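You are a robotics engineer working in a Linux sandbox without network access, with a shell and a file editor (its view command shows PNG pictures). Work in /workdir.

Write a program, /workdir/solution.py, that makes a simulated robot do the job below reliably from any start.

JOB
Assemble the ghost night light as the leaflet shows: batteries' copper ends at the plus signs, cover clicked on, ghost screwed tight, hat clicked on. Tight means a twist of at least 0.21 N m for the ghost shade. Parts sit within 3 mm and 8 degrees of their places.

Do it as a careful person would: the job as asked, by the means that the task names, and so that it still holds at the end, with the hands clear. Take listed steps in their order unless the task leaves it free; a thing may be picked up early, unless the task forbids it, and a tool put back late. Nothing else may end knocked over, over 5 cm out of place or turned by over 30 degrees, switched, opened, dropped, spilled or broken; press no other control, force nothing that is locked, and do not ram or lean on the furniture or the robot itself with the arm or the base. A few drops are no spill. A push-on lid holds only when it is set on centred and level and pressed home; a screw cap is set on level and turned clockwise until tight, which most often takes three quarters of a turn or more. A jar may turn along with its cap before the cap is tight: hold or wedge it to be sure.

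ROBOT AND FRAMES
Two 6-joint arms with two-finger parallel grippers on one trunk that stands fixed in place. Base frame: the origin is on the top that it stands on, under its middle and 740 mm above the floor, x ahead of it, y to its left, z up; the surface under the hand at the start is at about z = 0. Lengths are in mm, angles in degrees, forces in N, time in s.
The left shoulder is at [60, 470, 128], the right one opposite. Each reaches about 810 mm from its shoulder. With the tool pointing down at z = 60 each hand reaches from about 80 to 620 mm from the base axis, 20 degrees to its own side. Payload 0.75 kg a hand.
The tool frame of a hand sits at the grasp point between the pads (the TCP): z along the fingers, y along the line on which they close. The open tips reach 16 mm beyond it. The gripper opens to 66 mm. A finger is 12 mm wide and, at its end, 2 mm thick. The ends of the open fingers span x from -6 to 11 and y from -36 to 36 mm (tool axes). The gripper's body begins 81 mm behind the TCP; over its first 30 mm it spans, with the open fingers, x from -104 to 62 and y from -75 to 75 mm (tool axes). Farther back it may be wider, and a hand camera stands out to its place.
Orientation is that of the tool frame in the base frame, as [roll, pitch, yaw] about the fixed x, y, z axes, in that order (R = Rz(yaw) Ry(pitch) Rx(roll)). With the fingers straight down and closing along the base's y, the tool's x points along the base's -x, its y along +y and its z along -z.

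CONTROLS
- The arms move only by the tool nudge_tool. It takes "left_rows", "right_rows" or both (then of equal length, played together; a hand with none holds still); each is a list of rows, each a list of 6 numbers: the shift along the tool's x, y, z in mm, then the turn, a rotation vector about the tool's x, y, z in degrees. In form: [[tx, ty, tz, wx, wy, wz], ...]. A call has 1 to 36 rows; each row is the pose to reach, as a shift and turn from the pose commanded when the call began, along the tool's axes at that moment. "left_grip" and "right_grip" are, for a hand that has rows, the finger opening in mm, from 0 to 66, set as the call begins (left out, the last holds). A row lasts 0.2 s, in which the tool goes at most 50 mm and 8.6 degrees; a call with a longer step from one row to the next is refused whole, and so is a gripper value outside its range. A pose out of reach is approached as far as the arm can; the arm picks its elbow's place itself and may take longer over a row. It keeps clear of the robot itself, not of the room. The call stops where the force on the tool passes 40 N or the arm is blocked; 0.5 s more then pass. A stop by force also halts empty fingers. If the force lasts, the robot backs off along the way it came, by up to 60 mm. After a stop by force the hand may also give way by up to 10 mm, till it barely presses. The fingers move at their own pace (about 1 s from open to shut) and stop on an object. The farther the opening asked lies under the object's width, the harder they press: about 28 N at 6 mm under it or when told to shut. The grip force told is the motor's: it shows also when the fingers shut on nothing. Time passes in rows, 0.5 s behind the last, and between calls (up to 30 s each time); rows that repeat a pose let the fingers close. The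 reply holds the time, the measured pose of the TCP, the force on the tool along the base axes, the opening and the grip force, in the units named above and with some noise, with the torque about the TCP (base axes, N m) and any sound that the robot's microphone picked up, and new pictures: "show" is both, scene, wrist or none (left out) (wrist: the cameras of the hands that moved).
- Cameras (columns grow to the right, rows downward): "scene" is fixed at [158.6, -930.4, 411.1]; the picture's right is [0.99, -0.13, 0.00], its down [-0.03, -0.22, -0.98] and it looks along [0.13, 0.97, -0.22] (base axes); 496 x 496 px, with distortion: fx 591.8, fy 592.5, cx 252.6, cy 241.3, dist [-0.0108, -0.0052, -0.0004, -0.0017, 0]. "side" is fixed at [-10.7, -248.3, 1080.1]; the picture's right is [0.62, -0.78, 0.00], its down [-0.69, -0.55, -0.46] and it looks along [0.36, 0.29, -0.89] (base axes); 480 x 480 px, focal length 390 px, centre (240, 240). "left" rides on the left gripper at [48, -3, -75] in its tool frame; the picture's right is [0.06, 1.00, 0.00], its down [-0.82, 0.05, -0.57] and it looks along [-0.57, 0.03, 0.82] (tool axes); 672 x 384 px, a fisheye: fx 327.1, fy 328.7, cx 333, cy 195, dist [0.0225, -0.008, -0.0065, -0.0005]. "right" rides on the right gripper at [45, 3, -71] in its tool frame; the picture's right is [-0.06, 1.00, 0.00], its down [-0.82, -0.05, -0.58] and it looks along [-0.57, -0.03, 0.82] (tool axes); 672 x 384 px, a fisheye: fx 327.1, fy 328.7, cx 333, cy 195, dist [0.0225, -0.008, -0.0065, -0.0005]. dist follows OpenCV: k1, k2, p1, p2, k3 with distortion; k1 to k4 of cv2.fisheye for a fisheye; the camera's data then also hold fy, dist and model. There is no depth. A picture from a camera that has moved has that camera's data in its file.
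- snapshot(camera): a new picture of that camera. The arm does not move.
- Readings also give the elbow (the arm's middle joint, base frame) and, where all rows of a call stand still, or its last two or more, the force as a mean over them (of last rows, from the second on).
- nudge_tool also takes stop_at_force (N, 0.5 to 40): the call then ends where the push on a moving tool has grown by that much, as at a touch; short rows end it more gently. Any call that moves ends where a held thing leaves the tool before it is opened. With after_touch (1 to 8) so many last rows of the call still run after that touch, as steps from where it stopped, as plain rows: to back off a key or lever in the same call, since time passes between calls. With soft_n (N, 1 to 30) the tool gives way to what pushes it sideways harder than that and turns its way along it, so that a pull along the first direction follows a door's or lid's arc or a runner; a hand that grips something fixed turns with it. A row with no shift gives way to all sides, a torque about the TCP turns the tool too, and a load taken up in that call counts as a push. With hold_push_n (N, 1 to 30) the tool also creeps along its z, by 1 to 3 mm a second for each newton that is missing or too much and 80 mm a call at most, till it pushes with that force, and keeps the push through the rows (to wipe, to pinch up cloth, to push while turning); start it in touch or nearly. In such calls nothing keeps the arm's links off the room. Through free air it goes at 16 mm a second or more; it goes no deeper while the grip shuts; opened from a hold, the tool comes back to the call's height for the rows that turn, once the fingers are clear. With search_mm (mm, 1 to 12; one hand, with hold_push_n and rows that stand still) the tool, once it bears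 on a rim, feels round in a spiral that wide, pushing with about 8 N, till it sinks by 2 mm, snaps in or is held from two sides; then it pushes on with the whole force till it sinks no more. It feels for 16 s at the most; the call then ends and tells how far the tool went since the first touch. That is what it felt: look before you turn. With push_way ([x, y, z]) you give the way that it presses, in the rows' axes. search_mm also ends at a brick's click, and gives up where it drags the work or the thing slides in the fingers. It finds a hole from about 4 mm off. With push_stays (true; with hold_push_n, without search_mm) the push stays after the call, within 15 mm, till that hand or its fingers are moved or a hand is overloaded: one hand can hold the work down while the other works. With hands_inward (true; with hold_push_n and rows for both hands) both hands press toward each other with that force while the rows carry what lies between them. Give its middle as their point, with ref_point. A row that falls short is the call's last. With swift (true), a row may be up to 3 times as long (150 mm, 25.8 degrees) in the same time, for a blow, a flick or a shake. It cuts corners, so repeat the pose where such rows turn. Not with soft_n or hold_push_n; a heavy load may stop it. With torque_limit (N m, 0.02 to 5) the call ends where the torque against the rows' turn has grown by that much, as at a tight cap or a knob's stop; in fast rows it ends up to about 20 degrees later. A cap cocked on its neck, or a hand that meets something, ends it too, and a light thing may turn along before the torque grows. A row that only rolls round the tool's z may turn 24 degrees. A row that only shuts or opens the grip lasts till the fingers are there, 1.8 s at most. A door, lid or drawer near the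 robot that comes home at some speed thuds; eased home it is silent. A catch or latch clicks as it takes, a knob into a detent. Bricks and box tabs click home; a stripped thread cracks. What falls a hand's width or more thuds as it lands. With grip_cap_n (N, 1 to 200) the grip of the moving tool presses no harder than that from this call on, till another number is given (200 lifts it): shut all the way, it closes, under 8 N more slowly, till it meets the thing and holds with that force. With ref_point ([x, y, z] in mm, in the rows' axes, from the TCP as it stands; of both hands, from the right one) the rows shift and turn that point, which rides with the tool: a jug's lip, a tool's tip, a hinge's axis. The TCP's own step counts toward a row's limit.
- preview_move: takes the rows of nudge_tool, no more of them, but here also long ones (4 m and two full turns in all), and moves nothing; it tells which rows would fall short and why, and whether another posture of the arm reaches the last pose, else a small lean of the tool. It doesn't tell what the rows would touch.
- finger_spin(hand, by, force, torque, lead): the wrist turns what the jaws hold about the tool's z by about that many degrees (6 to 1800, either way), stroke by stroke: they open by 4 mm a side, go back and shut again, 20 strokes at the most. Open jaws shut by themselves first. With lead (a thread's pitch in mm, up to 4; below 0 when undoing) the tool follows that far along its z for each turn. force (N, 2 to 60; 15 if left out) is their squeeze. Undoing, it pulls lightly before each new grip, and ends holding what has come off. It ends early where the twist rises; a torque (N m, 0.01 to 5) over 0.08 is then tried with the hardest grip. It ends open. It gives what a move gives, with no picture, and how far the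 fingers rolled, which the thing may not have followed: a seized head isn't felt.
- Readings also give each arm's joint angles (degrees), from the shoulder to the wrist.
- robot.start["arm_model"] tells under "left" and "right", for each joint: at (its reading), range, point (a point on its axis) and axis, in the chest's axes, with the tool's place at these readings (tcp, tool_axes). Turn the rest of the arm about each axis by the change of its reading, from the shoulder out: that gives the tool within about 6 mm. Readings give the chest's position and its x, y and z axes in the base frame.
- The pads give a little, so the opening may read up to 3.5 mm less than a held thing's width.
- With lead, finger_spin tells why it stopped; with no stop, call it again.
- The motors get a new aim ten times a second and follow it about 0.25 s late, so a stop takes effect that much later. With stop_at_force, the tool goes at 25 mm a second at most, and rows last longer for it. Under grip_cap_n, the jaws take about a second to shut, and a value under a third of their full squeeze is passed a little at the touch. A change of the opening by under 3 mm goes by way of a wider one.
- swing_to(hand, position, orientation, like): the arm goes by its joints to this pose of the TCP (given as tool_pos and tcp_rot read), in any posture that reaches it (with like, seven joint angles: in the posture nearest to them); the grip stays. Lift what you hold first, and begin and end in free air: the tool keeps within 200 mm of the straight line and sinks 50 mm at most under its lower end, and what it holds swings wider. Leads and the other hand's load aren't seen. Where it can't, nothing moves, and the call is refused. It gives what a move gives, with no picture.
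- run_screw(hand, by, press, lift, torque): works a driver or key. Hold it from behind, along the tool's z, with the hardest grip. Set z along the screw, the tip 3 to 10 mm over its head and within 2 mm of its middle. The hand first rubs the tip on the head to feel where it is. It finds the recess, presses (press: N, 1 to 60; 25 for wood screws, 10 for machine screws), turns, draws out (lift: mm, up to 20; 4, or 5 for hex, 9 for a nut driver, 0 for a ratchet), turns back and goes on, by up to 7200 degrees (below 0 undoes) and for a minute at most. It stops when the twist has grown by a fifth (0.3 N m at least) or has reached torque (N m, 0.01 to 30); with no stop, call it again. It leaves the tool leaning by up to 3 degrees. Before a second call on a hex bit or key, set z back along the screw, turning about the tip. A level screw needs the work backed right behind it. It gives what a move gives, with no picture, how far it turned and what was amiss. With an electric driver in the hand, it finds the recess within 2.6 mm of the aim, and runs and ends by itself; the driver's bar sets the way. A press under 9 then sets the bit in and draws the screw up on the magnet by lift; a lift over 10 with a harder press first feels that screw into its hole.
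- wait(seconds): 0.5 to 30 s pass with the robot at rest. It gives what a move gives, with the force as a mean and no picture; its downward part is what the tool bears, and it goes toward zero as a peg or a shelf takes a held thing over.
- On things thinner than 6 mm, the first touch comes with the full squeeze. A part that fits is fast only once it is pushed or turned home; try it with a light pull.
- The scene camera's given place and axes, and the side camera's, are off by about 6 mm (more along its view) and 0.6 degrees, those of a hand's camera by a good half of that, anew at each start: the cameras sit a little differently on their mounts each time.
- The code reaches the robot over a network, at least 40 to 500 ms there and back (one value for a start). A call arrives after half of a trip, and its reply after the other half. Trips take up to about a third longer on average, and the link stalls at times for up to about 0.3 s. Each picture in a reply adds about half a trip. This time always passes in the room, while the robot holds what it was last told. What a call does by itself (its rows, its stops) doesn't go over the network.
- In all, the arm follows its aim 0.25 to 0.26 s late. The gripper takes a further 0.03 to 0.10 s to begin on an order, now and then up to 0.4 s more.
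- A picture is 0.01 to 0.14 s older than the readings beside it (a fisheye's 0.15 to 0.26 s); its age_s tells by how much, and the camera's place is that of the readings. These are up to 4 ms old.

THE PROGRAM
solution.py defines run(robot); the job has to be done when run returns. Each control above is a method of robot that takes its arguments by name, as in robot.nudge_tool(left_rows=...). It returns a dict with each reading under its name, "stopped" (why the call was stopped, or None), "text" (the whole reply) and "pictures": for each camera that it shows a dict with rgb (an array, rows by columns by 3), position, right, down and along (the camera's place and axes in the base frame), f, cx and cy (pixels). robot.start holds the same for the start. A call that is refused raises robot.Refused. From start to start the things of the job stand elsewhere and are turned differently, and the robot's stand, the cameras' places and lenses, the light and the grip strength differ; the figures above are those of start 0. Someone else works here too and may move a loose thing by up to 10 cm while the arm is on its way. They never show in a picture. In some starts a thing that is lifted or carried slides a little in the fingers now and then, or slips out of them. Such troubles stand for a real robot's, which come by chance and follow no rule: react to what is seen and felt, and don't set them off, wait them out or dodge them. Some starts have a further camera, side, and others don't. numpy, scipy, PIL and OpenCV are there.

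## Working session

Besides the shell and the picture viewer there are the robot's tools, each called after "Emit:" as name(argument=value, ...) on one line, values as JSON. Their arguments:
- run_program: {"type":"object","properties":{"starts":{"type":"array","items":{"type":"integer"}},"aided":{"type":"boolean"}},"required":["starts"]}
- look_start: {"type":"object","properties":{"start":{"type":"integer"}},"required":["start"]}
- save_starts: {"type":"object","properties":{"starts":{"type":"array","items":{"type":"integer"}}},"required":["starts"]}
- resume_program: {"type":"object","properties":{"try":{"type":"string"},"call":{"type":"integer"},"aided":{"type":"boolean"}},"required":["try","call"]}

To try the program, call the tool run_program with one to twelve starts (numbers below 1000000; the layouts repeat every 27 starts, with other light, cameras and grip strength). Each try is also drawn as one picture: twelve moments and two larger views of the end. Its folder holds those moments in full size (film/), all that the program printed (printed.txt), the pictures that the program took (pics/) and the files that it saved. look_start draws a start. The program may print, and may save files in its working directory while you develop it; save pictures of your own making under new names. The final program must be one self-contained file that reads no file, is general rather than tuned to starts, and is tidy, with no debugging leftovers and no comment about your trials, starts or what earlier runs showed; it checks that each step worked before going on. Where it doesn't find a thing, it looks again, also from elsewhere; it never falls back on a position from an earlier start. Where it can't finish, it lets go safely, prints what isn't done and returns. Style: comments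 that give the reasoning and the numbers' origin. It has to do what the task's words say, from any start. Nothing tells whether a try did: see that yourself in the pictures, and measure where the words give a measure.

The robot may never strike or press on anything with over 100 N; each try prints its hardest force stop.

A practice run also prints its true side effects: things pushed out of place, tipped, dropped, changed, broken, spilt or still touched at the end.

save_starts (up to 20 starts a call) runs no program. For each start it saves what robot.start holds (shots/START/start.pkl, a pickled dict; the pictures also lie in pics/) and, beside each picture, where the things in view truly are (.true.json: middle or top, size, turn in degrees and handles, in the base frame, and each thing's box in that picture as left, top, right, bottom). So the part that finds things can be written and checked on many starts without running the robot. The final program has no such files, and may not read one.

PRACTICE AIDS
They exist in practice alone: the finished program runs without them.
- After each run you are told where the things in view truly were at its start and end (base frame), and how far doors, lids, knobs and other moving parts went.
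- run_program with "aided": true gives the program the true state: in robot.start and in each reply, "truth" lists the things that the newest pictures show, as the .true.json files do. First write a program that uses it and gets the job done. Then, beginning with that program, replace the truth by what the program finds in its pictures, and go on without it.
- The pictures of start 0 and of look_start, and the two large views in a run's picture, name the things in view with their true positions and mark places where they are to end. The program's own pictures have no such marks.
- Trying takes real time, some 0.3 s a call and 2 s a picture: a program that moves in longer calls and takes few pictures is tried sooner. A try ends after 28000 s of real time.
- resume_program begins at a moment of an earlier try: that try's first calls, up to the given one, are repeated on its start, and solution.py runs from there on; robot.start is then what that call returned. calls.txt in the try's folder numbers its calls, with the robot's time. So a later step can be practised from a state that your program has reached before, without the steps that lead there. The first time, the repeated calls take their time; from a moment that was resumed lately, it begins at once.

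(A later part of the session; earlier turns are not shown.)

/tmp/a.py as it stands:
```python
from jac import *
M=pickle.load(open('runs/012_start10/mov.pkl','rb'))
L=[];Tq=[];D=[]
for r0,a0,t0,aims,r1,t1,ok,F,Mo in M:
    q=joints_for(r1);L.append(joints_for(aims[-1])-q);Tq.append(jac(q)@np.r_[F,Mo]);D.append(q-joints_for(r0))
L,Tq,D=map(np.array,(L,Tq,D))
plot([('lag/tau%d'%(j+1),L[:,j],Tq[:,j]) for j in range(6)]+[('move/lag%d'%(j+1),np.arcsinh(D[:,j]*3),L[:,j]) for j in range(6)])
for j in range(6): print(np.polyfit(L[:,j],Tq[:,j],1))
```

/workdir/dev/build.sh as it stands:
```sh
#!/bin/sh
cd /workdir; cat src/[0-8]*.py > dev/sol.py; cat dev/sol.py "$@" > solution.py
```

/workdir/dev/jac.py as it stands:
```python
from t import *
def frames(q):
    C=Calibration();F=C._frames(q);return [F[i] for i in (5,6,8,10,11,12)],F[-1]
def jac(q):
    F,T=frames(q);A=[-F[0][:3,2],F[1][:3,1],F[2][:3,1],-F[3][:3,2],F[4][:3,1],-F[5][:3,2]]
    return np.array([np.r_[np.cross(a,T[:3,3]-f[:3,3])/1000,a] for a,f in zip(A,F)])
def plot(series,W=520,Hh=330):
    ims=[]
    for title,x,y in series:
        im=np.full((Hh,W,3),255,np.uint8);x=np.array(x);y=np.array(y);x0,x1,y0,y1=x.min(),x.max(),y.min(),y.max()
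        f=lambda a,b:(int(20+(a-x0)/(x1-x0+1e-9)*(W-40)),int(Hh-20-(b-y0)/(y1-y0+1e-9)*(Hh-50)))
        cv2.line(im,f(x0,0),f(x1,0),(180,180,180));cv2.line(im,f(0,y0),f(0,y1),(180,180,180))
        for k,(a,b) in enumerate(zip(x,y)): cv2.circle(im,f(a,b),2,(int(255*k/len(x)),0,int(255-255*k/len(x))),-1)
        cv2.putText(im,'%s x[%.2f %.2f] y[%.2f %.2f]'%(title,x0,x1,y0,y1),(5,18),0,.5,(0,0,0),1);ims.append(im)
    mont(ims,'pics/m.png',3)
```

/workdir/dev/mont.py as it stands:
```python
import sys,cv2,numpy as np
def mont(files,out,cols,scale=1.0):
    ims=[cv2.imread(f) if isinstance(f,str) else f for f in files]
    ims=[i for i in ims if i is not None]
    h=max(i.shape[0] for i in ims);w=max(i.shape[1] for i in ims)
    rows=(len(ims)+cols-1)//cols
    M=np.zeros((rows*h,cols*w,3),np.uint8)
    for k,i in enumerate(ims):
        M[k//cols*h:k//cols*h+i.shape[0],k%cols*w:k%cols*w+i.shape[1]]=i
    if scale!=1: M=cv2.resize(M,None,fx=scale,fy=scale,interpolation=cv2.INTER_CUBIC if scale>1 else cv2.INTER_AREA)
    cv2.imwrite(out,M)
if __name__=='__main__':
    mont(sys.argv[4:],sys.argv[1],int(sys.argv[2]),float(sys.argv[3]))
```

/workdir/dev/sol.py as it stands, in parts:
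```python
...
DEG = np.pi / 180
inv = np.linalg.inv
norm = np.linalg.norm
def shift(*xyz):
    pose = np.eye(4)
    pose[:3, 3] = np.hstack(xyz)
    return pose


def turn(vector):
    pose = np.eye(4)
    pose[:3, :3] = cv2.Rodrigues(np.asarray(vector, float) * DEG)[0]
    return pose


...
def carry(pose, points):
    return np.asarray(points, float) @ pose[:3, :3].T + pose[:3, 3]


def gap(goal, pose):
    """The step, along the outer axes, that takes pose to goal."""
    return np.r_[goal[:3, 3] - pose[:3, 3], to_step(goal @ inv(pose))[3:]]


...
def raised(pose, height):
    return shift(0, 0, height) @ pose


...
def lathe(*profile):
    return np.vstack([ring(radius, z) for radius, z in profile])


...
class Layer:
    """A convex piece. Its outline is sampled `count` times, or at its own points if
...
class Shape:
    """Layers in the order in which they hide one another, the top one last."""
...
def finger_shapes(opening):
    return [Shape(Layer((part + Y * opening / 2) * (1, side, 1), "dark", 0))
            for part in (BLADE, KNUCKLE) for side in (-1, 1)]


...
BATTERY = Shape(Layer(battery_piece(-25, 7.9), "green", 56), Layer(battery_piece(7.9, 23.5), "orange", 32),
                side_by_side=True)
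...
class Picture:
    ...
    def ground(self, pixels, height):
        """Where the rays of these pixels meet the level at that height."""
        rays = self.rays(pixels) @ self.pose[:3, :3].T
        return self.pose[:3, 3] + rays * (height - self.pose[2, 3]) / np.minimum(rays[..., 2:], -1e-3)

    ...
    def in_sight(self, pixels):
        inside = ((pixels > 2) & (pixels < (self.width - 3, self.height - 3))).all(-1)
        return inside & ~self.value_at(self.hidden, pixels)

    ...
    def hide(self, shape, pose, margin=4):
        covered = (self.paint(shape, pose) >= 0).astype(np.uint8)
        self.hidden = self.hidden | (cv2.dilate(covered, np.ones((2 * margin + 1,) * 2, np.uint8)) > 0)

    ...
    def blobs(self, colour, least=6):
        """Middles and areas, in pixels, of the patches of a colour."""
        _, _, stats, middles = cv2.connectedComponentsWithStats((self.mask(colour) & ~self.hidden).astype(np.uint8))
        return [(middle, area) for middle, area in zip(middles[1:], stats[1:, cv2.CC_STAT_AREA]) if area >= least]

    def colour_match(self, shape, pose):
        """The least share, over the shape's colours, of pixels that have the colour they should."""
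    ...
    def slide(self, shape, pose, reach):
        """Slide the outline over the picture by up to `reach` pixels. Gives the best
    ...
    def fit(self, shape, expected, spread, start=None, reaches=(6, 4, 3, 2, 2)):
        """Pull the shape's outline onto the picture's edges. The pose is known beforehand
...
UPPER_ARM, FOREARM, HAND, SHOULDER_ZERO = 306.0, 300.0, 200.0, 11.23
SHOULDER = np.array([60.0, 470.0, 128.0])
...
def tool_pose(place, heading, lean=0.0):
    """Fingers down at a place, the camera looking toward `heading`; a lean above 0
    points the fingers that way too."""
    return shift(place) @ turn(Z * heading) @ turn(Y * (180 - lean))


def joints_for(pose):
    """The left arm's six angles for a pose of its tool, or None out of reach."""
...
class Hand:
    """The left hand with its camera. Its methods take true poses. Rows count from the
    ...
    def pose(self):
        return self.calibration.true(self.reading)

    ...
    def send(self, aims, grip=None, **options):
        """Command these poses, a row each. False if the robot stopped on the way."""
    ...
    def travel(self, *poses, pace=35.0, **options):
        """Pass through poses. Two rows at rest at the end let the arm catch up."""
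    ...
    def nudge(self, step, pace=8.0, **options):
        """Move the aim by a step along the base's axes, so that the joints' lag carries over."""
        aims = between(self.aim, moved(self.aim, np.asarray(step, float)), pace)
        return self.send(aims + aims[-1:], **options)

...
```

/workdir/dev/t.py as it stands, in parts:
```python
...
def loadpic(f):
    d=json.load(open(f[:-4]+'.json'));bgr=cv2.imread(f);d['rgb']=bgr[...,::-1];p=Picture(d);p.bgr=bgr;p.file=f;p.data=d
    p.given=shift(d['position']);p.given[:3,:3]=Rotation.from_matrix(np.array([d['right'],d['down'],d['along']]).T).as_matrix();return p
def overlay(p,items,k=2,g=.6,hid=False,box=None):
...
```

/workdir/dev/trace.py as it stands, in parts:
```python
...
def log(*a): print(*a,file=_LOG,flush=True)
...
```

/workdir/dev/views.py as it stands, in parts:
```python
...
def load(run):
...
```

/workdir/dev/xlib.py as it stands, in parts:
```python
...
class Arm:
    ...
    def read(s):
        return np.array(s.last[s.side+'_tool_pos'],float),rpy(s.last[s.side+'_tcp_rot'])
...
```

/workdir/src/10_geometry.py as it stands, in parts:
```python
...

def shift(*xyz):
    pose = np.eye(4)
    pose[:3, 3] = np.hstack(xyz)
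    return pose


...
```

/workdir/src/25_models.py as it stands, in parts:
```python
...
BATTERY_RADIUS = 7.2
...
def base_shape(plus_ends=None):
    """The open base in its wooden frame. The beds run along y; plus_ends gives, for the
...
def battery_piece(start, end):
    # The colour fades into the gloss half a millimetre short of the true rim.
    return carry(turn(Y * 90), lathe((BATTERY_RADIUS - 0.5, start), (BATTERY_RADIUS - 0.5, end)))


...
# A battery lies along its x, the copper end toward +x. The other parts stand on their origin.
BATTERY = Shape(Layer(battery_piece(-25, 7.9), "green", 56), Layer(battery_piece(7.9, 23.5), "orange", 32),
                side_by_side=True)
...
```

View /workdir/pics/m.png

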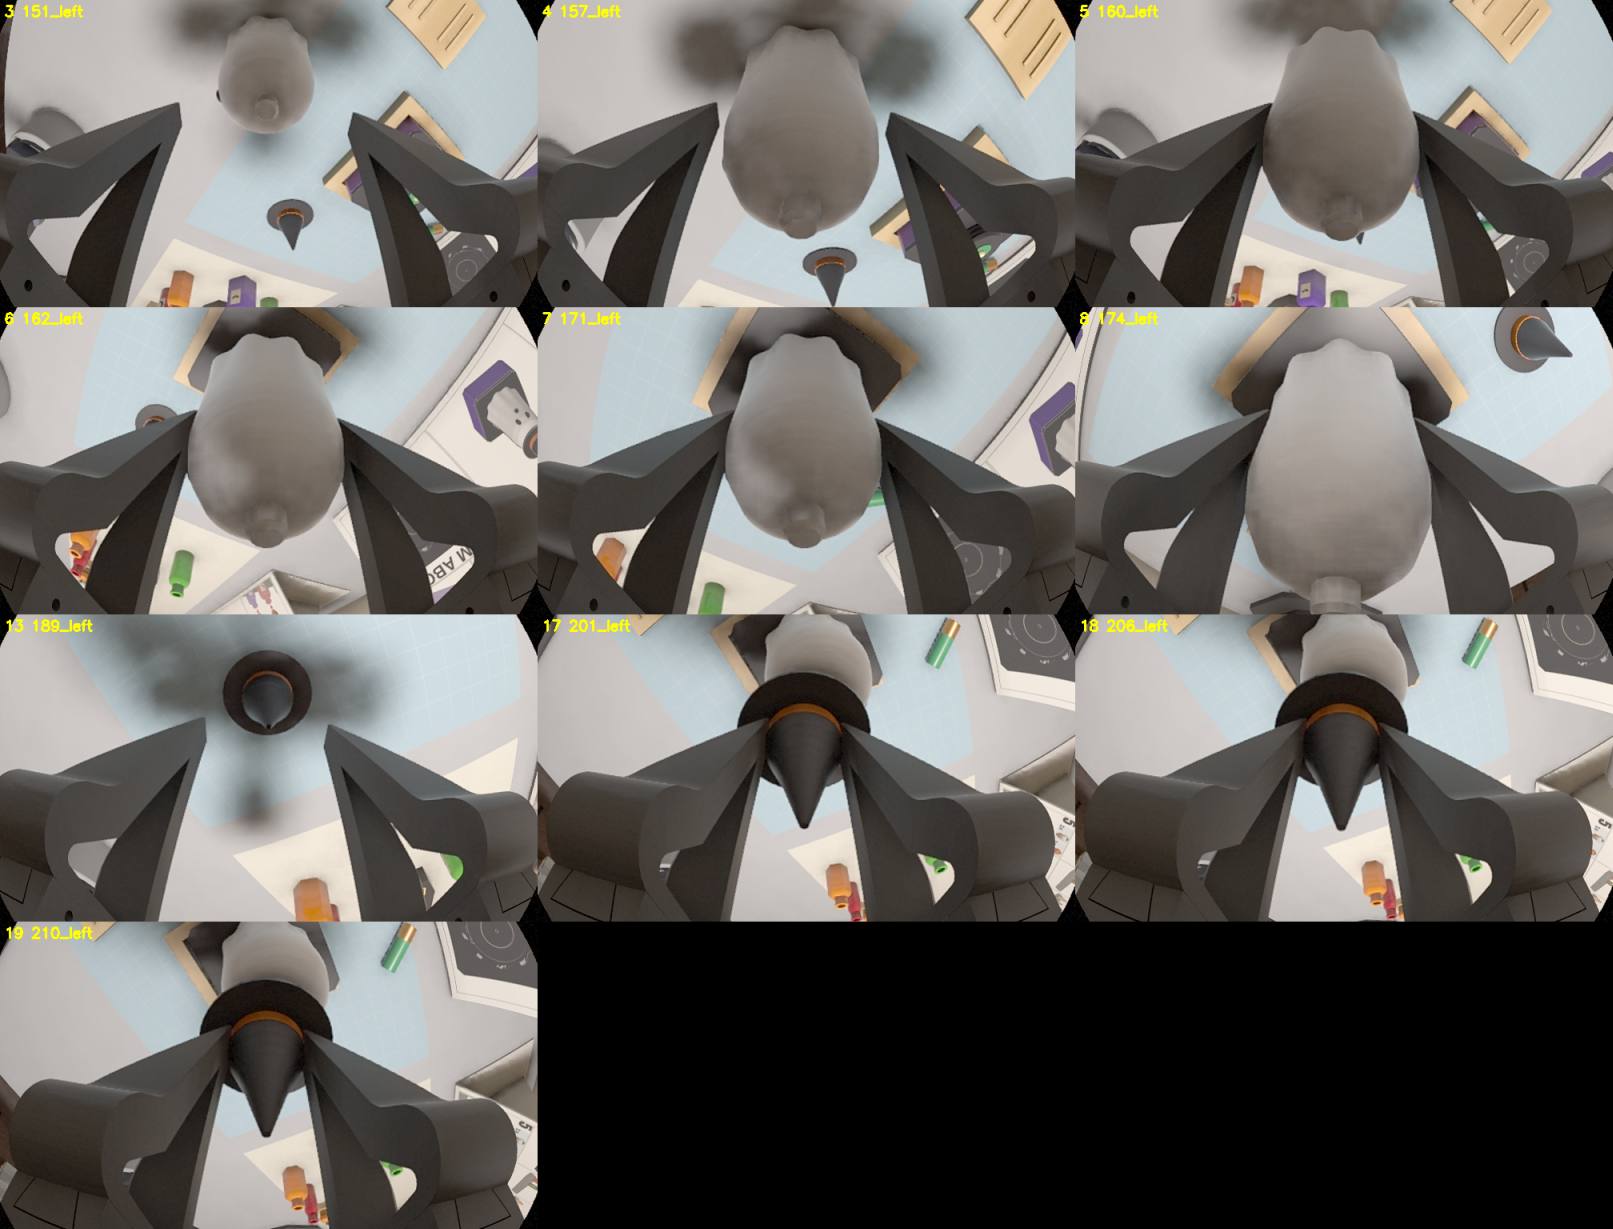

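```bash
cd /workdir && grep -n 'out of reach' runs/012*/log.txt | cut -c1-420; sed -i 's/^    q=joints_for(r1);/    if joints_for(aims[-1]) is None: continue\n    q=joints_for(r1);/; s/np.polyfit(L\[:,j\],Tq\[:,j\],1)/np.polyfit(L[:90,j],Tq[:90,j],1),np.std(Tq[:90,j]-np.polyval(np.polyfit(L[:90,j],Tq[:90,j],1),L[:90,j]))/' /tmp/a.py; sed -i '1a np.set_printoptions(precision=4)' /tmp/a.py; ./py /tmp/a.py
```

```text
158:  #118 t193 nudge [-152.7   71.4  -73.1    1.9   -4.4  -34.1]  @ [372.1, 32.3, 196.7] F [-3  6  0] Mz 0.02 g 55.4 0.0  {'left hand out of reach, approached as far as the arm can': 'row 8 (row 8: the arm is stretched; short by 10.0 mm and 2.0 degrees)'}
[-1.1951 -0.0445] 0.3243393389905499
[-2.0766 -0.8581] 1.3240919253718773
[-5.083  0.668] 1.9100867565909658
[-0.1634 -0.0033] 0.1856447609235684
[-0.106   0.3225] 1.321785209634731
[0.0021 0.0021] 0.04555780016749733
```

View /workdir/pics/m.png

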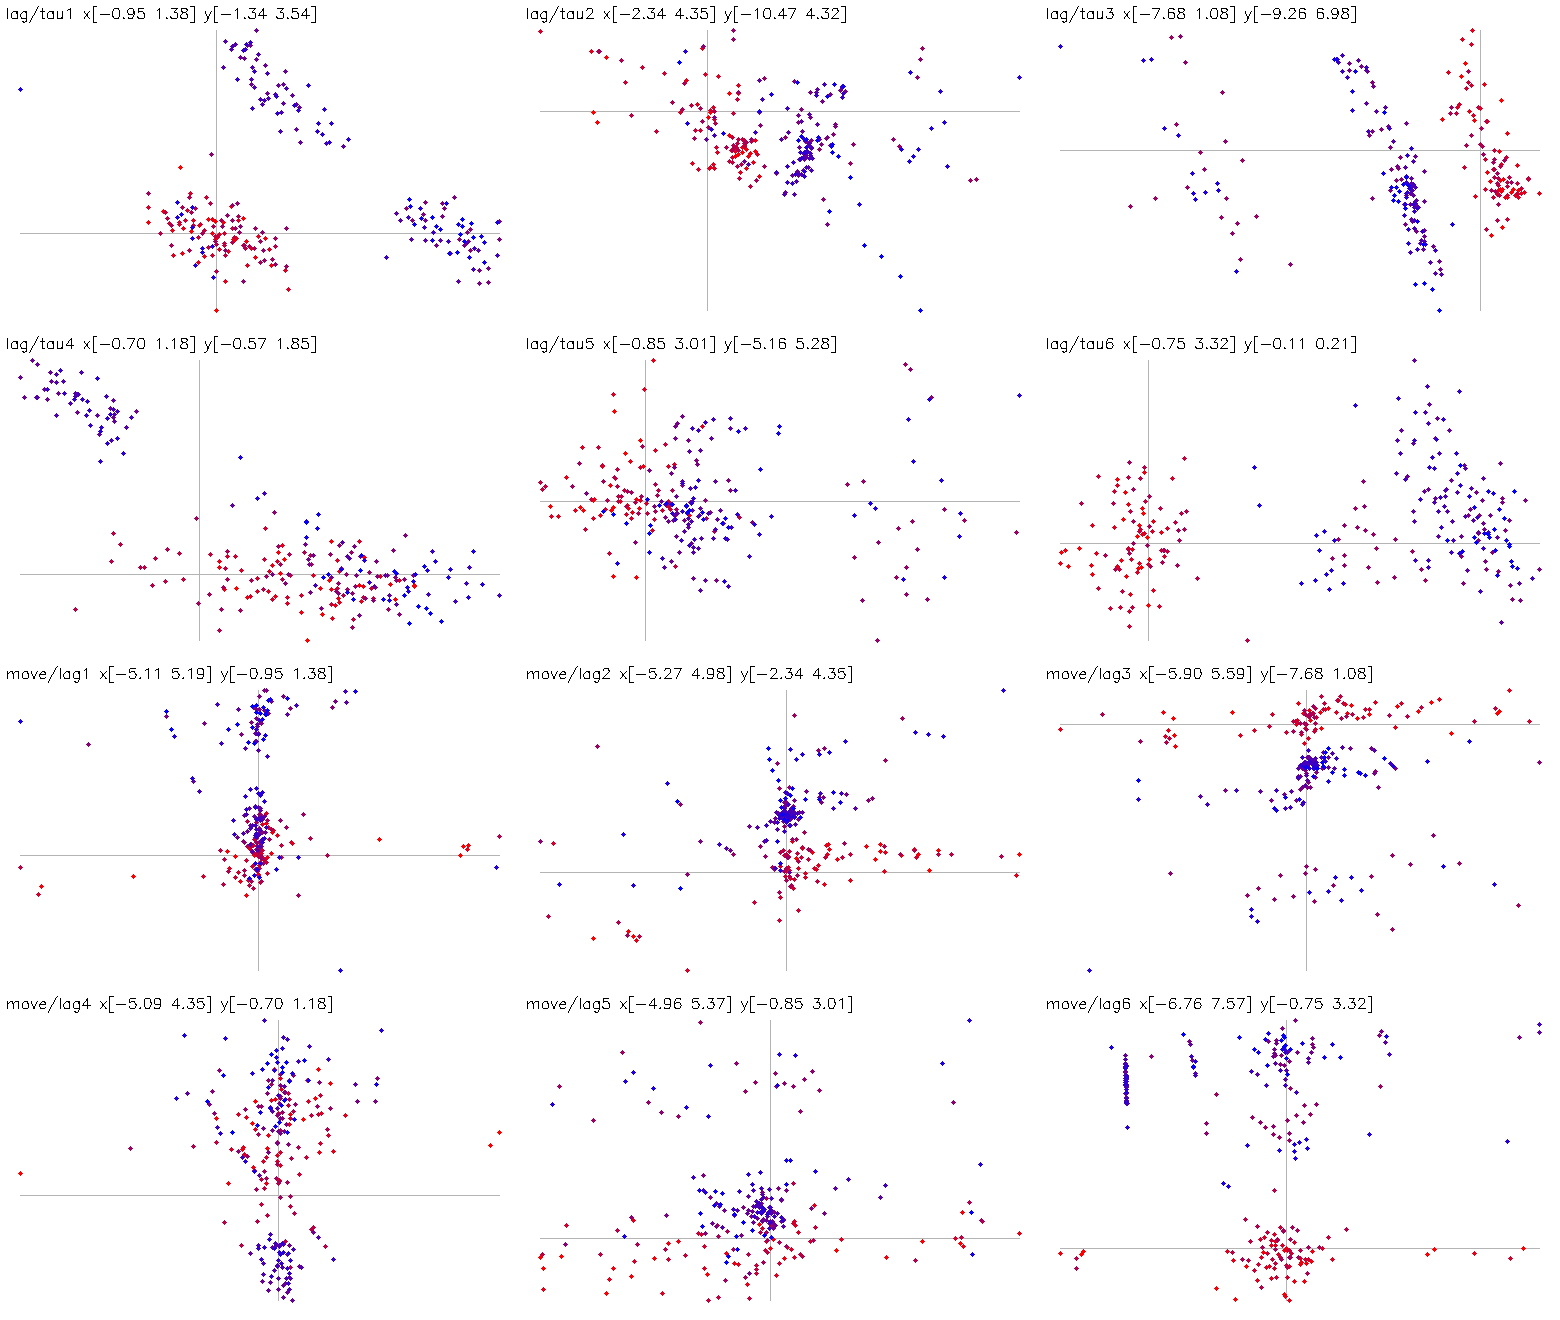

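```bash
cd /workdir && cat > /tmp/a.py <<'E'
from jac import *
M=pickle.load(open('runs/012_start10/mov.pkl','rb'))
L=[];Js=[];D=[];W=[];DT=[]
for r0,a0,t0,aims,r1,t1,ok,F,Mo in M:
    if joints_for(aims[-1]) is None: break
    q=joints_for(r1);L.append(joints_for(aims[-1])-q);Js.append(jac(q));W.append(np.r_[F,Mo]);D.append(q-joints_for(r0));DT.append(t1-t0)
L,Js,D,W=map(np.array,(L,Js,D,W))
for name,f in (('full',lambda J:inv(J)[:3]),('pinv',lambda J:np.linalg.pinv(J[:,:3])),('first3',lambda J:np.c_[inv(J[:3,:3]),np.zeros((3,3))])):
    A=np.vstack([np.c_[f(J)*l,f(J)] for J,l in zip(Js,L)]);b=W[:,:3].ravel();k=np.linalg.lstsq(A,b,rcond=1e-4)[0];print(name,k,np.std((A@k-b).reshape(-1,3),0))
for i in range(20,62): print(i,D[i].round(2),'|',L[i].round(2),W[i,:3].round(),round(DT[i],1))
E
./py /tmp/a.py | sed 's/   */ /g'
```

```text
full [-1.52 -2.1 -3.24 4.37 0.59 0.53 -1.41 1.94 3.22 9.65 2.81 0.6 ] [2.92 4.66 2.3 ]
pinv [-1.78 -2.8 -8.08 -0.96 -4.13 0. 0.98 4.02 -5.82 -1.58 9.86 -0. ] [2.66 4.07 2.96]
first3 [-1.2 -2.26 -3.64 0. -0. 0. -0.03 -0.81 0.53 0. 0. 0. ] [3.13 4.61 3.61]
20 [ 0. 0.04 0.19 -0.02 -0.37 0.03] | [-0.16 0.72 0.49 0.65 -0.21 -0.75] [ 1. -2. 10.] 1.3
21 [ 0. 0.34 0.15 0.08 -0.28 -0.01] | [-0.16 0.67 0.48 0.55 -0.35 -0.7 ] [-3. 5. 6.] 1.3
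22 [-0.13 0.32 -0.06 0.3 -0.17 -0.77] | [-0.21 0.64 0.67 0.29 -0.64 -0.17] [-2. 1. 9.] 1.3
23 [-0.06 0.3 -0.07 -0.08 0.13 -0.11] | [ 0.06 -0.3 0.07 0.08 -0.13 0.11] [-6. 8. -3.] 1.9
24 [ 0.07 -4.12 -4.51 -0.25 10.56 -0.15] | [-0.02 -1.63 -0.2 0.33 -0.11 0.05] [ -1. 0. -10.] 2.5
25 [ 14.92 22.62 -60.68 0.44 35.73 46.02] | [ 0.05 -0.08 -0.15 0.3 0.06 -0.07] [-11. 27. -11.] 4.1
26 [ 0.02 0.61 21.29 -0.23 -22.22 0.14] | [-0.06 -0.21 1.08 0.52 -0.7 -0.15] [ 3. -4. 6.] 2.3
27 [ 0.14 1.32 3.98 0.58 -5.35 -0.93] | [ 0.17 0.02 0.79 0.54 -0.57 -0.05] [ 2. -3. 6.] 2.9
28 [ 0.12 -0.01 0.36 0. -0.25 0.03] | [ 0.21 0.04 0.63 0.55 -0.36 -0.26] [ 2. -4. 6.] 1.3
29 [ 0.27 1.36 1.39 -0.05 -3.14 -0.15] | [ 0.1 0.46 -0.1 0.64 0.24 -0.44] [ 2. -4. 6.] 2.5
30 [ 0.01 0.33 -0.01 0.02 0.36 -0.32] | [-0.08 0.42 -0.6 0.71 0.46 -0.47] [-6. 15. -0.] 1.4
31 [-0.07 0.24 -0.78 0.01 0.73 -0.22] | [-0.21 0.15 -0.34 0.79 -0.01 -0.28] [-9. 21. 0.] 1.3
32 [-0.22 0.03 -0.08 0.31 0.04 -0.11] | [-0.11 -0.14 0. 0.55 -0.51 0.05] [-4. 7. 2.] 1.3
33 [-0.02 0.23 0.28 -0.15 -1.67 0.63] | [ 0.01 0.07 0.75 0.45 -0.76 -0.16] [ 2. -4. 5.] 1.5
34 [-0.02 0.21 0.83 -0.01 -0.65 -0.18] | [ 0.15 0.09 0.68 0.35 -0.42 -0.26] [ 3. -4. 6.] 1.4
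35 [ 0.03 -0.05 0.26 -0.01 -0.03 -0.27] | [ 0.26 0.13 0.37 0.27 -0.04 -0.13] [-0. 2. 4.] 1.3
36 [ 0.03 0.09 -0.07 0.01 0.18 0.01] | [ 0.34 0.1 0.12 0.2 0.18 -0.03] [-2. 8. 2.] 1.2
37 [ 0.06 0.02 -0.01 -0.1 0.18 -0.12] | [ 0.35 0.04 -0.14 0.23 0.23 0.2 ] [-2. 9. 1.] 1.4
38 [ 0.26 -0.09 0.01 -0.29 0.21 0.43] | [ 0.11 0.07 -0.42 0.54 0.08 0. ] [-4. 9. 2.] 1.3
39 [-0.01 0.13 -0.53 0.21 0.18 -0.08] | [-0.12 -0.03 -0.18 0.63 -0.26 -0.09] [-10. 18. 0.] 1.4
40 [ 0. 0.13 -0.3 -0.17 0.16 -0.04] | [-0. -0.13 0.3 0.17 -0.16 0.04] [ 2. -4. 6.] 2.5
41 [ 0.02 -1.37 -4.9 -0.24 8.99 -0.24] | [ 0.01 -2.34 -0.39 0.28 0. 0.16] [-0. 2. -9.] 2.4
42 [-18.68 -24.14 34.38 -0.36 -13.52 132.09] | [-0.33 0.68 0.08 0.31 0.18 -0.14] [ 1. -3. 6.] 6.8
43 [-0.48 2.67 1.6 0.38 -3.07 -0.29] | [-0.18 0.34 0.67 0.4 -0.33 0.13] [ 2. -3. 6.] 2.8
44 [-0.02 0.01 0.65 0.3 -0.65 0.08] | [-0.07 0.12 0.48 0.35 -0.12 0.09] [ 4. -4. 5.] 1.4
45 [-0. -0.01 0.08 0.01 -0.06 0.19] | [ 0.04 -0.11 0.23 0.29 0.14 -0.16] [ 1. -1. 2.] 1.3
46 [ 0.17 0.05 -0.09 -0.01 0.18 -0.12] | [-0.02 -0.38 0.08 0.23 0.2 -0.29] [ 2. -1. -0.] 1.3
47 [ 0.06 -0.05 0.07 -0.08 0.33 0.01] | [-0.15 -0.6 -0.16 0.26 -0.04 -0.42] [-7. 6. -4.] 1.3
48 [-0.14 0.09 -0.16 0.14 0.06 -0.31] | [-0.14 -0.91 -0.25 0.14 -0.35 -0.23] [-6. 4. -4.] 1.3
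49 [-0.09 -0.06 -0.04 -0.08 -0.69 -0.16] | [-0.04 -1.15 -0.31 0.11 0.06 0.11] [ 4. -6. -4.] 1.4
50 [ 0.01 -0.24 0.71 0.08 -1.48 0.24] | [-0.11 -0.72 0.48 0.52 -0.29 -0.16] [ 8. -8. 1.] 2.3
51 [ 0.02 0.06 0.33 0.3 -0.1 -0.1 ] | [-0.23 -0.18 0.66 0.68 -0.48 -0.42] [ 4. -5. 2.] 1.3
52 [-0.17 -0.02 0.61 0.29 -0.74 -0.37] | [-0.18 0.39 0.23 0.54 0.07 -0.32] [ 4. -4. 5.] 1.4
53 [-0.04 0.61 0.07 0.19 0.38 -0.2 ] | [-0.09 0.41 -0.23 0.26 0.15 -0.07] [-8. 9. 0.] 1.3
54 [-0.01 0.5 -0.34 -0.09 -0.1 -0.06] | [ 0.01 0.36 -0.05 0.05 -0.38 0.3 ] [-6. 6. 3.] 1.4
55 [-0.02 0.02 0.02 -0.11 -1.01 0.53] | [ 0.13 0.48 0.25 -0.06 -0.24 0.16] [-1. 2. 5.] 1.3
56 [ 0.18 0.31 0.14 -0.52 -0.03 0.06] | [ 0.09 0.34 0.46 0.36 -0.17 -0.08] [-1. 1. 4.] 1.3
57 [-0.04 0.16 0.15 0.23 -0.1 -0.14] | [ 0.08 0.3 0.67 0.54 -0.44 -0.16] [ 1. -1. 7.] 1.4
58 [ 0.03 0.11 0.12 0.07 -0.16 0. ] | [ 0.04 0.34 0.88 0.65 -0.83 -0.25] [1. 0. 8.] 1.3
59 [ 0. 0.07 0.3 0.07 -0.59 -0.11] | [-0. 0.44 0.86 0.69 -0.85 -0.22] [-0. 1. 10.] 1.3
60 [-0.04 0.11 0.27 0.07 -0.46 -0.06] | [ 0.04 0.6 0.73 0.61 -0.81 -0.13] [ 1. 1. 11.] 1.3
61 [ 0.06 0.23 -0.1 0.08 0.23 0.03] | [-0.06 -0.23 0.1 -0.08 -0.23 -0.03] [-3. 3. 1.] 2.0
```

```bash
cd /workdir
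cat > dev/x9.py <<'E'
def pivot(H,d,dz=0,yaw=0):
    arm=H.aim[:3,2]*HAND;d=np.r_[d[:2],0];w=np.cross(arm,d)/HAND**2
    return np.r_[np.cross(w,arm)+(0,0,dz),w/DEG+(0,0,yaw)]
def main(robot):
    H=Hand(robot);rng=np.random.default_rng(1);R={}
    for k in range(8):
        c=np.array([(311,183,130),(361,183,130),(200,250,130),(250,30,130)][k%4])+rng.uniform(-10,10,3);c[2]=rng.uniform(125,140);hd=rng.uniform(-150,50)
        G=tool_pose(c,hd)
        for S in range(4):
            H.travel(shift(rng.uniform(-20,0),rng.uniform(0,20),60)@G,raised(G,30));E=[]
            H.nudge(gap(raised(G,12),H.pose));H.nudge(gap(G,H.pose))
            for it in range(6):
                m=gap(G,H.pose);E.append(m)
                if norm(m[:2])<.4: break
                if S==0: H.nudge(m)
                if S==1: H.nudge(m*(.6,.6,0,0,0,.6))
                if S==2: H.nudge(pivot(H,m,0,m[5]))
                if S==3: H.nudge(pivot(H,m,2.5*(it==0),m[5]))
            e=gap(G,H.pose);robot.wait(seconds=1.5);H.send([H.aim]);R.setdefault(S,[]).append((len(E),norm(E[0][:2]),norm(e[:2]),e[2],norm(e[3:5]),norm((gap(G,H.pose)-e)[:2]),(gap(G,H.pose)-e)[2]))
    np.set_printoptions(precision=2)
    for S in R: log('S',S,np.mean(R[S],0),np.max(np.abs(R[S]),0))
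E
dev/build.sh dev/trace.py dev/x4.py dev/x9.py
```

```text
(no output)
```

Emit:
run_program(starts=[8,9], aided=true)

```text
start 8: the program ran to its end; ended at 363 s after 275 calls; force stops 0; side effects: none; picture: runs/013_start8/film.png
truly, at the start (base frame, mm): green battery middle [370.0, 92.0, 7.0], turned 158.0 degrees; green battery middle [391.0, -13.0, 7.0], turned 31.0 degrees; bulb cover middle [435.0, 325.0, 11.0], turned 146.0 degrees; ghost shade middle [124.0, 161.0, 48.0], turned 78.0 degrees; witch hat middle [259.0, 107.0, 23.0], turned 133.0 degrees; eyeball stopper middle [261.0, -359.0, 25.0], turned -90.0 degrees; potion stand middle [366.0, -297.0, 10.0], turned -90.0 degrees; pumpkin stopper middle [261.0, -315.0, 26.0], turned -90.0 degrees; leaflet middle [645.0, -297.0, 133.0], turned -90.0 degrees; oval potion bottle middle [261.0, -212.0, 35.0], turned -110.0 degrees; round potion bottle middle [416.0, -132.0, 35.0], turned -70.0 degrees; six-sided potion bottle middle [261.0, -137.0, 35.0], turned -75.0 degrees; night light base middle [361.0, 183.0, 15.0], turned -90.0 degrees; square potion bottle middle [341.0, -92.0, 35.0], turned -115.0 degrees
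truly, at the end (base frame, mm): green battery middle [370.0, 92.0, 7.0], turned 158.0 degrees; green battery middle [391.0, -13.0, 7.0], turned 31.0 degrees; bulb cover middle [435.0, 325.0, 11.0], turned 146.0 degrees; ghost shade middle [124.0, 161.0, 48.0], turned 78.0 degrees; witch hat middle [259.0, 107.0, 23.0], turned 133.0 degrees; square potion bottle middle [341.0, -92.0, 35.0], turned -115.0 degrees; six-sided potion bottle middle [261.0, -137.0, 35.0], turned -75.0 degrees; night light base middle [361.0, 183.0, 15.0], turned -90.0 degrees; eyeball stopper middle [261.0, -359.0, 25.0], turned -90.0 degrees; round potion bottle middle [416.0, -132.0, 35.0], turned -70.0 degrees; oval potion bottle middle [261.0, -212.0, 35.0], turned -110.0 degrees; potion stand middle [366.0, -297.0, 10.0], turned -90.0 degrees; pumpkin stopper middle [261.0, -315.0, 26.0], turned -90.0 degrees; leaflet middle [645.0, -297.0, 133.0], turned -90.0 degrees; leaflet middle [659.0, 144.0, 133.0], turned -93.0 degrees

start 9: the program ran to its end; ended at 334 s after 257 calls; force stops 0; side effects: none; picture: runs/013_start9/film.png
truly, at the start (base frame, mm): green battery middle [149.0, 31.0, 7.0], turned -82.0 degrees; green battery middle [413.0, 51.0, 7.0], turned 72.0 degrees; bulb cover middle [380.0, 339.0, 11.0], turned -84.0 degrees; ghost shade middle [187.0, 293.0, 48.0], turned -2.0 degrees; witch hat middle [260.0, 25.0, 23.0], turned -132.0 degrees; eyeball stopper middle [261.0, -359.0, 25.0], turned -90.0 degrees; potion stand middle [366.0, -297.0, 10.0], turned -90.0 degrees; pumpkin stopper middle [261.0, -315.0, 26.0], turned -90.0 degrees; leaflet middle [645.0, -297.0, 133.0], turned -90.0 degrees; oval potion bottle middle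 [261.0, -212.0, 35.0], turned -110.0 degrees; night light base middle [361.0, 183.0, 15.0], turned -90.0 degrees; round potion bottle middle [416.0, -132.0, 35.0], turned -70.0 degrees; six-sided potion bottle middle [261.0, -137.0, 35.0], turned -75.0 degrees; square potion bottle middle [341.0, -92.0, 35.0], turned -115.0 degrees
truly, at the end (base frame, mm): green battery middle [149.0, 31.0, 7.0], turned -82.0 degrees; green battery middle [413.0, 51.0, 7.0], turned 72.0 degrees; bulb cover middle [380.0, 339.0, 11.0], turned -84.0 degrees; ghost shade middle [187.0, 293.0, 48.0], turned -2.0 degrees; witch hat middle [260.0, 25.0, 23.0], turned -132.0 degrees; square potion bottle middle [341.0, -92.0, 35.0], turned -115.0 degrees; six-sided potion bottle middle [261.0, -137.0, 35.0], turned -75.0 degrees; night light base middle [361.0, 183.0, 15.0], turned -90.0 degrees; eyeball stopper middle [261.0, -359.0, 25.0], turned -90.0 degrees; round potion bottle middle [416.0, -132.0, 35.0], turned -70.0 degrees; oval potion bottle middle [261.0, -212.0, 35.0], turned -110.0 degrees; potion stand middle [366.0, -297.0, 10.0], turned -90.0 degrees; pumpkin stopper middle [261.0, -315.0, 26.0], turned -90.0 degrees; leaflet middle [645.0, -297.0, 133.0], turned -90.0 degrees; leaflet middle [670.0, 147.0, 133.0], turned -86.0 degrees
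```

```bash
cd /workdir && grep -h -E '^S|reach|stopped' runs/013*/log.txt | cut -c1-250
```

```text
S 0 [4.5  0.9  0.38 1.04 0.22 0.31 0.03] [6.   1.81 0.83 2.44 0.45 0.71 0.6 ]
S 1 [4.38 1.04 0.5  1.74 0.24 0.34 0.29] [6.   1.99 0.79 4.25 0.32 0.58 0.9 ]
S 2 [3.25 1.1  0.29 1.5  0.46 0.3  0.46] [6.   1.64 0.39 3.01 1.08 0.57 0.8 ]
S 3 [5.   1.19 0.34 0.25 0.41 0.37 0.13] [6.   2.28 0.55 3.09 0.6  0.78 0.8 ]
S 0 [2.5  0.52 0.37 0.56 0.26 0.39 0.54] [6.   0.82 0.71 2.41 0.51 0.82 1.4 ]
S 1 [5.   0.8  0.58 2.39 0.29 0.27 0.37] [6.   1.65 0.84 4.49 0.51 0.42 0.9 ]
S 2 [3.62 0.72 0.26 1.48 0.29 0.43 0.7 ] [6.   1.05 0.73 4.01 0.45 0.76 1.  ]
S 3 [3.5  0.9  0.49 0.16 0.3  0.35 0.58] [6.   1.8  1.33 1.81 0.64 0.72 1.1 ]
```

```bash
cd /workdir && cat > dev/runpics.py <<'E'
from t import *
def runpics(run):
    P=pickle.load(open('runs/'+run+'/pics.pkl','rb'))
    fs=[f for f in glob.glob('runs/'+run+'/pics/*_left.png') if '/000_' not in f];fs.sort(key=lambda f:int(f.split('/')[-1].split('_')[0]));fs=fs[-len(P):]
    class L:
        def __len__(s): return len(P)
        def __getitem__(s,i):
            d=P[i];p=loadpic(fs[i]);p.pose=d.get('final',d['pose']);p.mount=d['mount'];p.d=d;p.reading=d['reading']
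            for sh in finger_shapes(d['opening']): p.hide(sh,inv(d['mount']))
            return p
    return L()
E
cat > /tmp/a.py <<'E'
from runpics import *
ims=[]
for run,I in (('012_start10',(6,7,8,13,14,15)),('010_start5',(13,14,15))):
    R=runpics(run)
    for i in I:
        p=R[i];n,e,T,m,s=p.d['fits'][0];o=[]
        for r in (6.7,6.95,7.2):
            pc=lambda a,b:carry(turn(Y*90),lathe((r,a),(r,b)));S=Shape(Layer(pc(-25,7.9),"green",56),Layer(pc(7.9,23.5),"orange",32),side_by_side=True)
            F=p.fit(S,T,[8,8,8,.01,8,10]);W=p.pose@F.pose;o.append((round(W[2,3],1),round(np.arcsin(W[2,0])/DEG,1),round(F.match,2)))
        print(run,i,np.array(o).ravel())
        if i in(7,8,14,15): ims.append(overlay(p,[(BATTERY,T)],2.5,.5,box=(270,30,400,260)))
mont(ims,'pics/m.png',6)
E
./py /tmp/a.py
```

```text
012_start10 6 [4.8  2.6  0.86 2.7  4.1  0.97 1.6  4.   0.95]
012_start10 7 [ 8.9  -0.    0.99  8.    0.9   0.95  3.7   3.7   0.86]
012_start10 8 [57.6   1.4   0.81 54.8   3.    0.84 52.7   4.6   0.84]
012_start10 13 [ 4.2  -2.2   0.81  1.4  -4.7   0.85  0.6  -5.2   0.76]
012_start10 14 [ 9.    0.9   0.76  7.1  -0.6   0.7   5.7  -1.8   0.66]
012_start10 15 [46.4   4.3   0.94 45.1   3.1   0.85 43.3   1.5   0.81]
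010_start5 13 [ 5.7  -1.3   0.87  2.6  -4.    0.94  1.   -5.4   0.85]
010_start5 14 [ 8.7   0.7   0.77  7.4  -0.6   0.68  6.5  -1.    0.65]
010_start5 15 [50.2   3.7   0.86 47.4   1.6   0.83 44.8  -0.3   0.78]
```

View /workdir/pics/m.png

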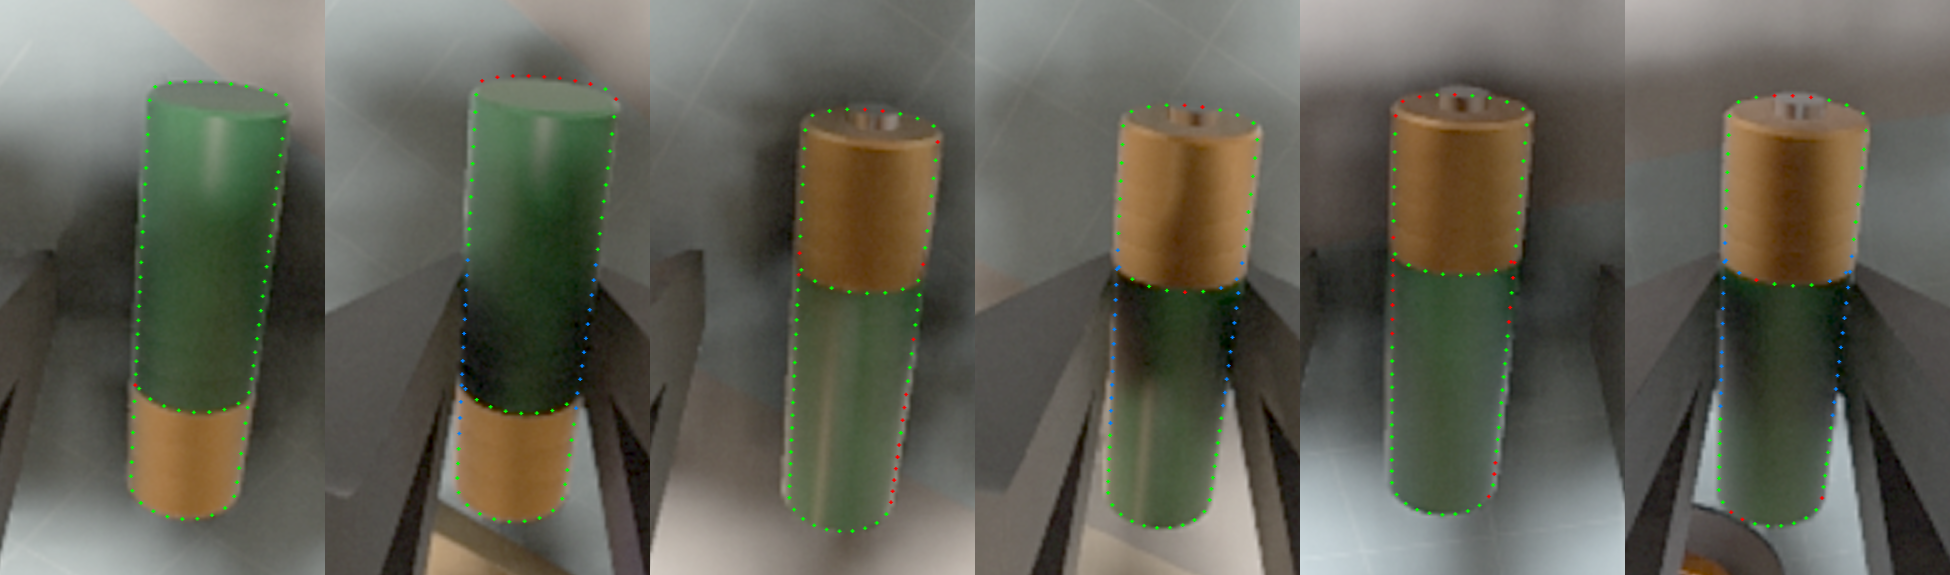

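```bash
cd /workdir && sed -i 's/BATTERY_RADIUS - 0.5/BATTERY_RADIUS - 0.35/g; s/half a millimetre short/a little short/' src/25_models.py && cat > src/60_parts.py <<'E'
# ----------------------------------------------------------------- the parts

class Kind:
    """A kind of thing. `seed` is the colour by which it is first spotted, with that patch's
    area in mm2; `yaws` are the turns to try, within the shape's symmetry; `rest` is the height of
    its origin on the table; `spread` how far a true pose may be from a good guess."""

    def __init__(self, name, shape, seed, yaws, rest, spread, grip_height=0.0, width=0.0, openings=()):
        self.name, self.shape, self.seed, self.rest, self.spread = name, shape, seed, rest, spread
        self.lies = [raised(turn(Z * yaw), rest) for yaw in yaws]
        self.grip_height, self.width, self.openings = grip_height, width, openings
        self.top = shape.points[:, 2].max()


# The grip heights put the fingertips 5 mm under a battery's axis, 2 mm over the cover's plate
# and the hat's brim, and on the ghost's straight wall. Widths are as the gripper reads them.
BASE = Kind("base", base_shape(), ("purple", 7000), range(0, 180, 10), 0, (15, 15, 15, 4, 4, 8))
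BATTERY = Kind("battery", BATTERY_SHAPE, ("green", 450), range(0, 360, 15), BATTERY_RADIUS, (8, 8, 1.5, 0.01, 3, 10),
               11, 13.2, (32, 23))
COVER = Kind("cover", COVER_SHAPE, ("green", 260), range(0, 90, 9), 0, (8, 8, 3, 2, 2, 10), 26, 39.6, (58,))
GHOST = Kind("ghost", GHOST_SHAPE, None, (0, 13, 27), 0, (8, 8, 1.5, 0.4, 0.4, 10), 64, 51.7, (66,))
HAT = Kind("hat", HAT_SHAPE, None, (0,), 0, (8, 8, 2, 1, 1, 0.01), 20.5, 26.6, (46,))


def on_bench(place):
    """In front of the robot and within the left arm's stretch."""
    return place[0] > 20 and 120 < norm(place[:2] - SHOULDER[:2]) < 760


def spot(picture, kind, guess, reach, shape=None, spread=None):
    """The thing's true pose if it shows within `reach` pixels of a guess, else None."""
    shape = shape or kind.shape
    expected = inv(picture.pose) @ guess
    start = picture.slide(shape, expected, reach)[1]
    fit = picture.fit(shape, expected, spread or kind.spread, start, (8, 6, 4, 3, 2, 2))
    return picture.pose @ fit.pose if fit.match > 0.58 and fit.seen > 0.4 else None


def search(picture, kind, lies=None):
    """Every such thing in the picture, as (score, pose), the surest first."""
    shape, to_camera, eye = kind.shape, inv(picture.pose), picture.pose[:3, 3]

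    def laid(lie, point, pixel):
        point = carry(lie, point)
        return shift(picture.ground(pixel, point[2]) - point) @ lie

    def slid(pose, reach):
        score, found = picture.slide(shape, to_camera @ pose, reach)
        return score, laid(pose, shape.middle, picture.pixels(carry(found, shape.middle)))

    if kind.seed:
        colour, area = kind.seed
        point = next(layer.points.mean(0) for layer in shape.layers if layer.colour == colour)
        pixels = [pixel for pixel, size in picture.blobs(colour)
                  if 0.1 < size * (norm(picture.ground(pixel, point[2]) - eye) / picture.focal[0]) ** 2 / area < 3]
    else:
        point = shape.middle
        pixels = np.mgrid[16:picture.width:40, 12:picture.height:40].reshape(2, -1).T
        pixels = pixels[picture.in_sight(pixels)]
    rough = []
    for pixel in pixels:
        guesses = [laid(lie, point, pixel) for lie in lies or kind.lies]
        if on_bench(guesses[0][:3, 3]) and norm(guesses[0][:3, 3] - eye) < 620:
            rough.append(max((slid(guess, 22) for guess in guesses), key=first))
    found = []
    for score, pose in sorted(rough, key=first, reverse=True)[:6]:
        if score > 0.15:
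            fit = picture.fit(shape, to_camera @ slid(pose, 6)[1], kind.spread, reaches=(5, 4, 3, 2, 2))
            score = picture.slide(shape, fit.pose, 0)[0]
            found.append((score, picture.pose @ fit.pose, fit.match, fit.seen, picture.colour_match(shape, fit.pose)))
    return sorted(found, key=first, reverse=True)


E
./py - <<'E'
import re
s=open('src/25_models.py').read()
for n in('BATTERY','COVER','HAT','GHOST'): s=s.replace('\n'+n+' = Shape(','\n'+n+'_SHAPE = Shape(\n    ')
i=s.index('BATTERY_SHAPE');s=s[:i]+re.sub(r'\n +(Layer|side_by)',r'\n    \1',s[i:]).replace('\n                          (14.2','\n                (14.2')+'\n\n'
open('src/25_models.py','w').write(s)
s=open('src/10_geometry.py').read()
s=s.replace("def shift(","def first(pair):\n    return pair[0]\n\n\ndef shift(");open('src/10_geometry.py','w').write(s)
import pickle
c=pickle.load(open('dev/cal2.pkl','rb'));print(type(c),list(c)[:5] if isinstance(c,dict) else len(c));v=c[list(c)[0]];print(type(v),len(v),[type(x) for x in v][:5])
E
dev/build.sh; cat dev/off.py | head -30
```

```text
<class 'list'> 185
# offline calibration helpers
import sys;sys.path.insert(0,'/workdir/dev')
from cam import *
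from mont import mont
exec(open('/workdir/dev/kin.py').read())
ANY=(0,0,0);PURPLE=(.35,-.8,.45);WARM=(.7,0,-.7);BRIGHT=(.33,.33,.33);GREENUP=(0,1,-.3)
def seg(a,b,c,n,m=.12):
    # inside (the side on which contrast c is higher) is to the left of a->b seen from +z
    a=np.array(a,float);b=np.array(b,float);t=np.linspace(m,1-m,n)[:,None] if n>1 else np.array([[.5]])
    d=(b-a)/np.linalg.norm(b-a)
    return np.c_[a+(b-a)*t,np.tile(d,(n,1)),np.tile(c,(n,1))]
def logim(p):
    if not hasattr(p,'L'): p.L=np.log(cv2.GaussianBlur(p.bgr[...,::-1].astype(np.float32),(0,0),.6)+25)
    return p.L
def normals(p,T,E):
    uv=p.proj(E[:,:3],T);t=p.proj(E[:,:3]+E[:,3:6]*.1,T)-uv;t/=np.linalg.norm(t,axis=1)[:,None]+1e-12
    return uv,np.c_[t[:,1],-t[:,0]]
def scan(p,uv,n,c,W):
    s=np.arange(-W-1,W+1.01,.5);t=np.c_[-n[:,1],n[:,0]];v=0
    for k in(-1.3,0,1.3):
        q=(uv[:,None]+s[None,:,None]*n[:,None]+k*t[:,None]).astype(np.float32)
        v=v+cv2.remap(logim(p),q[...,0],q[...,1],cv2.INTER_CUBIC,borderMode=cv2.BORDER_REPLICATE)/3
    g=v[:,4:]-v[:,:-4];s=s[2:-2]
    sc=np.where((c==0).all(1)[:,None],np.linalg.norm(g,axis=2)*.6,np.einsum('nsk,nk->ns',g,c))
    return s,sc
def pick(s,sc,W,thr=.04):
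    pk=np.zeros_like(sc);pk[:,1:-1]=np.where((sc[:,1:-1]>=sc[:,:-2])&(sc[:,1:-1]>sc[:,2:]),sc[:,1:-1],0)
    i=np.argmax(pk*np.exp(-.5*(s/(.7*W))**2),1).clip(1,len(s)-2);r=np.arange(len(i))
    a,b,c=sc[r,i-1],sc[r,i],sc[r,i+1]
    return s[i]+.5*np.clip(.5*(a-c)/(a-2*b+c-1e-9),-1,1),pk[r,i]>thrTraceback (most recent call last):
  File "<stdin>", line 9, in <module>
TypeError: list indices must be integers or slices, not tuple
```

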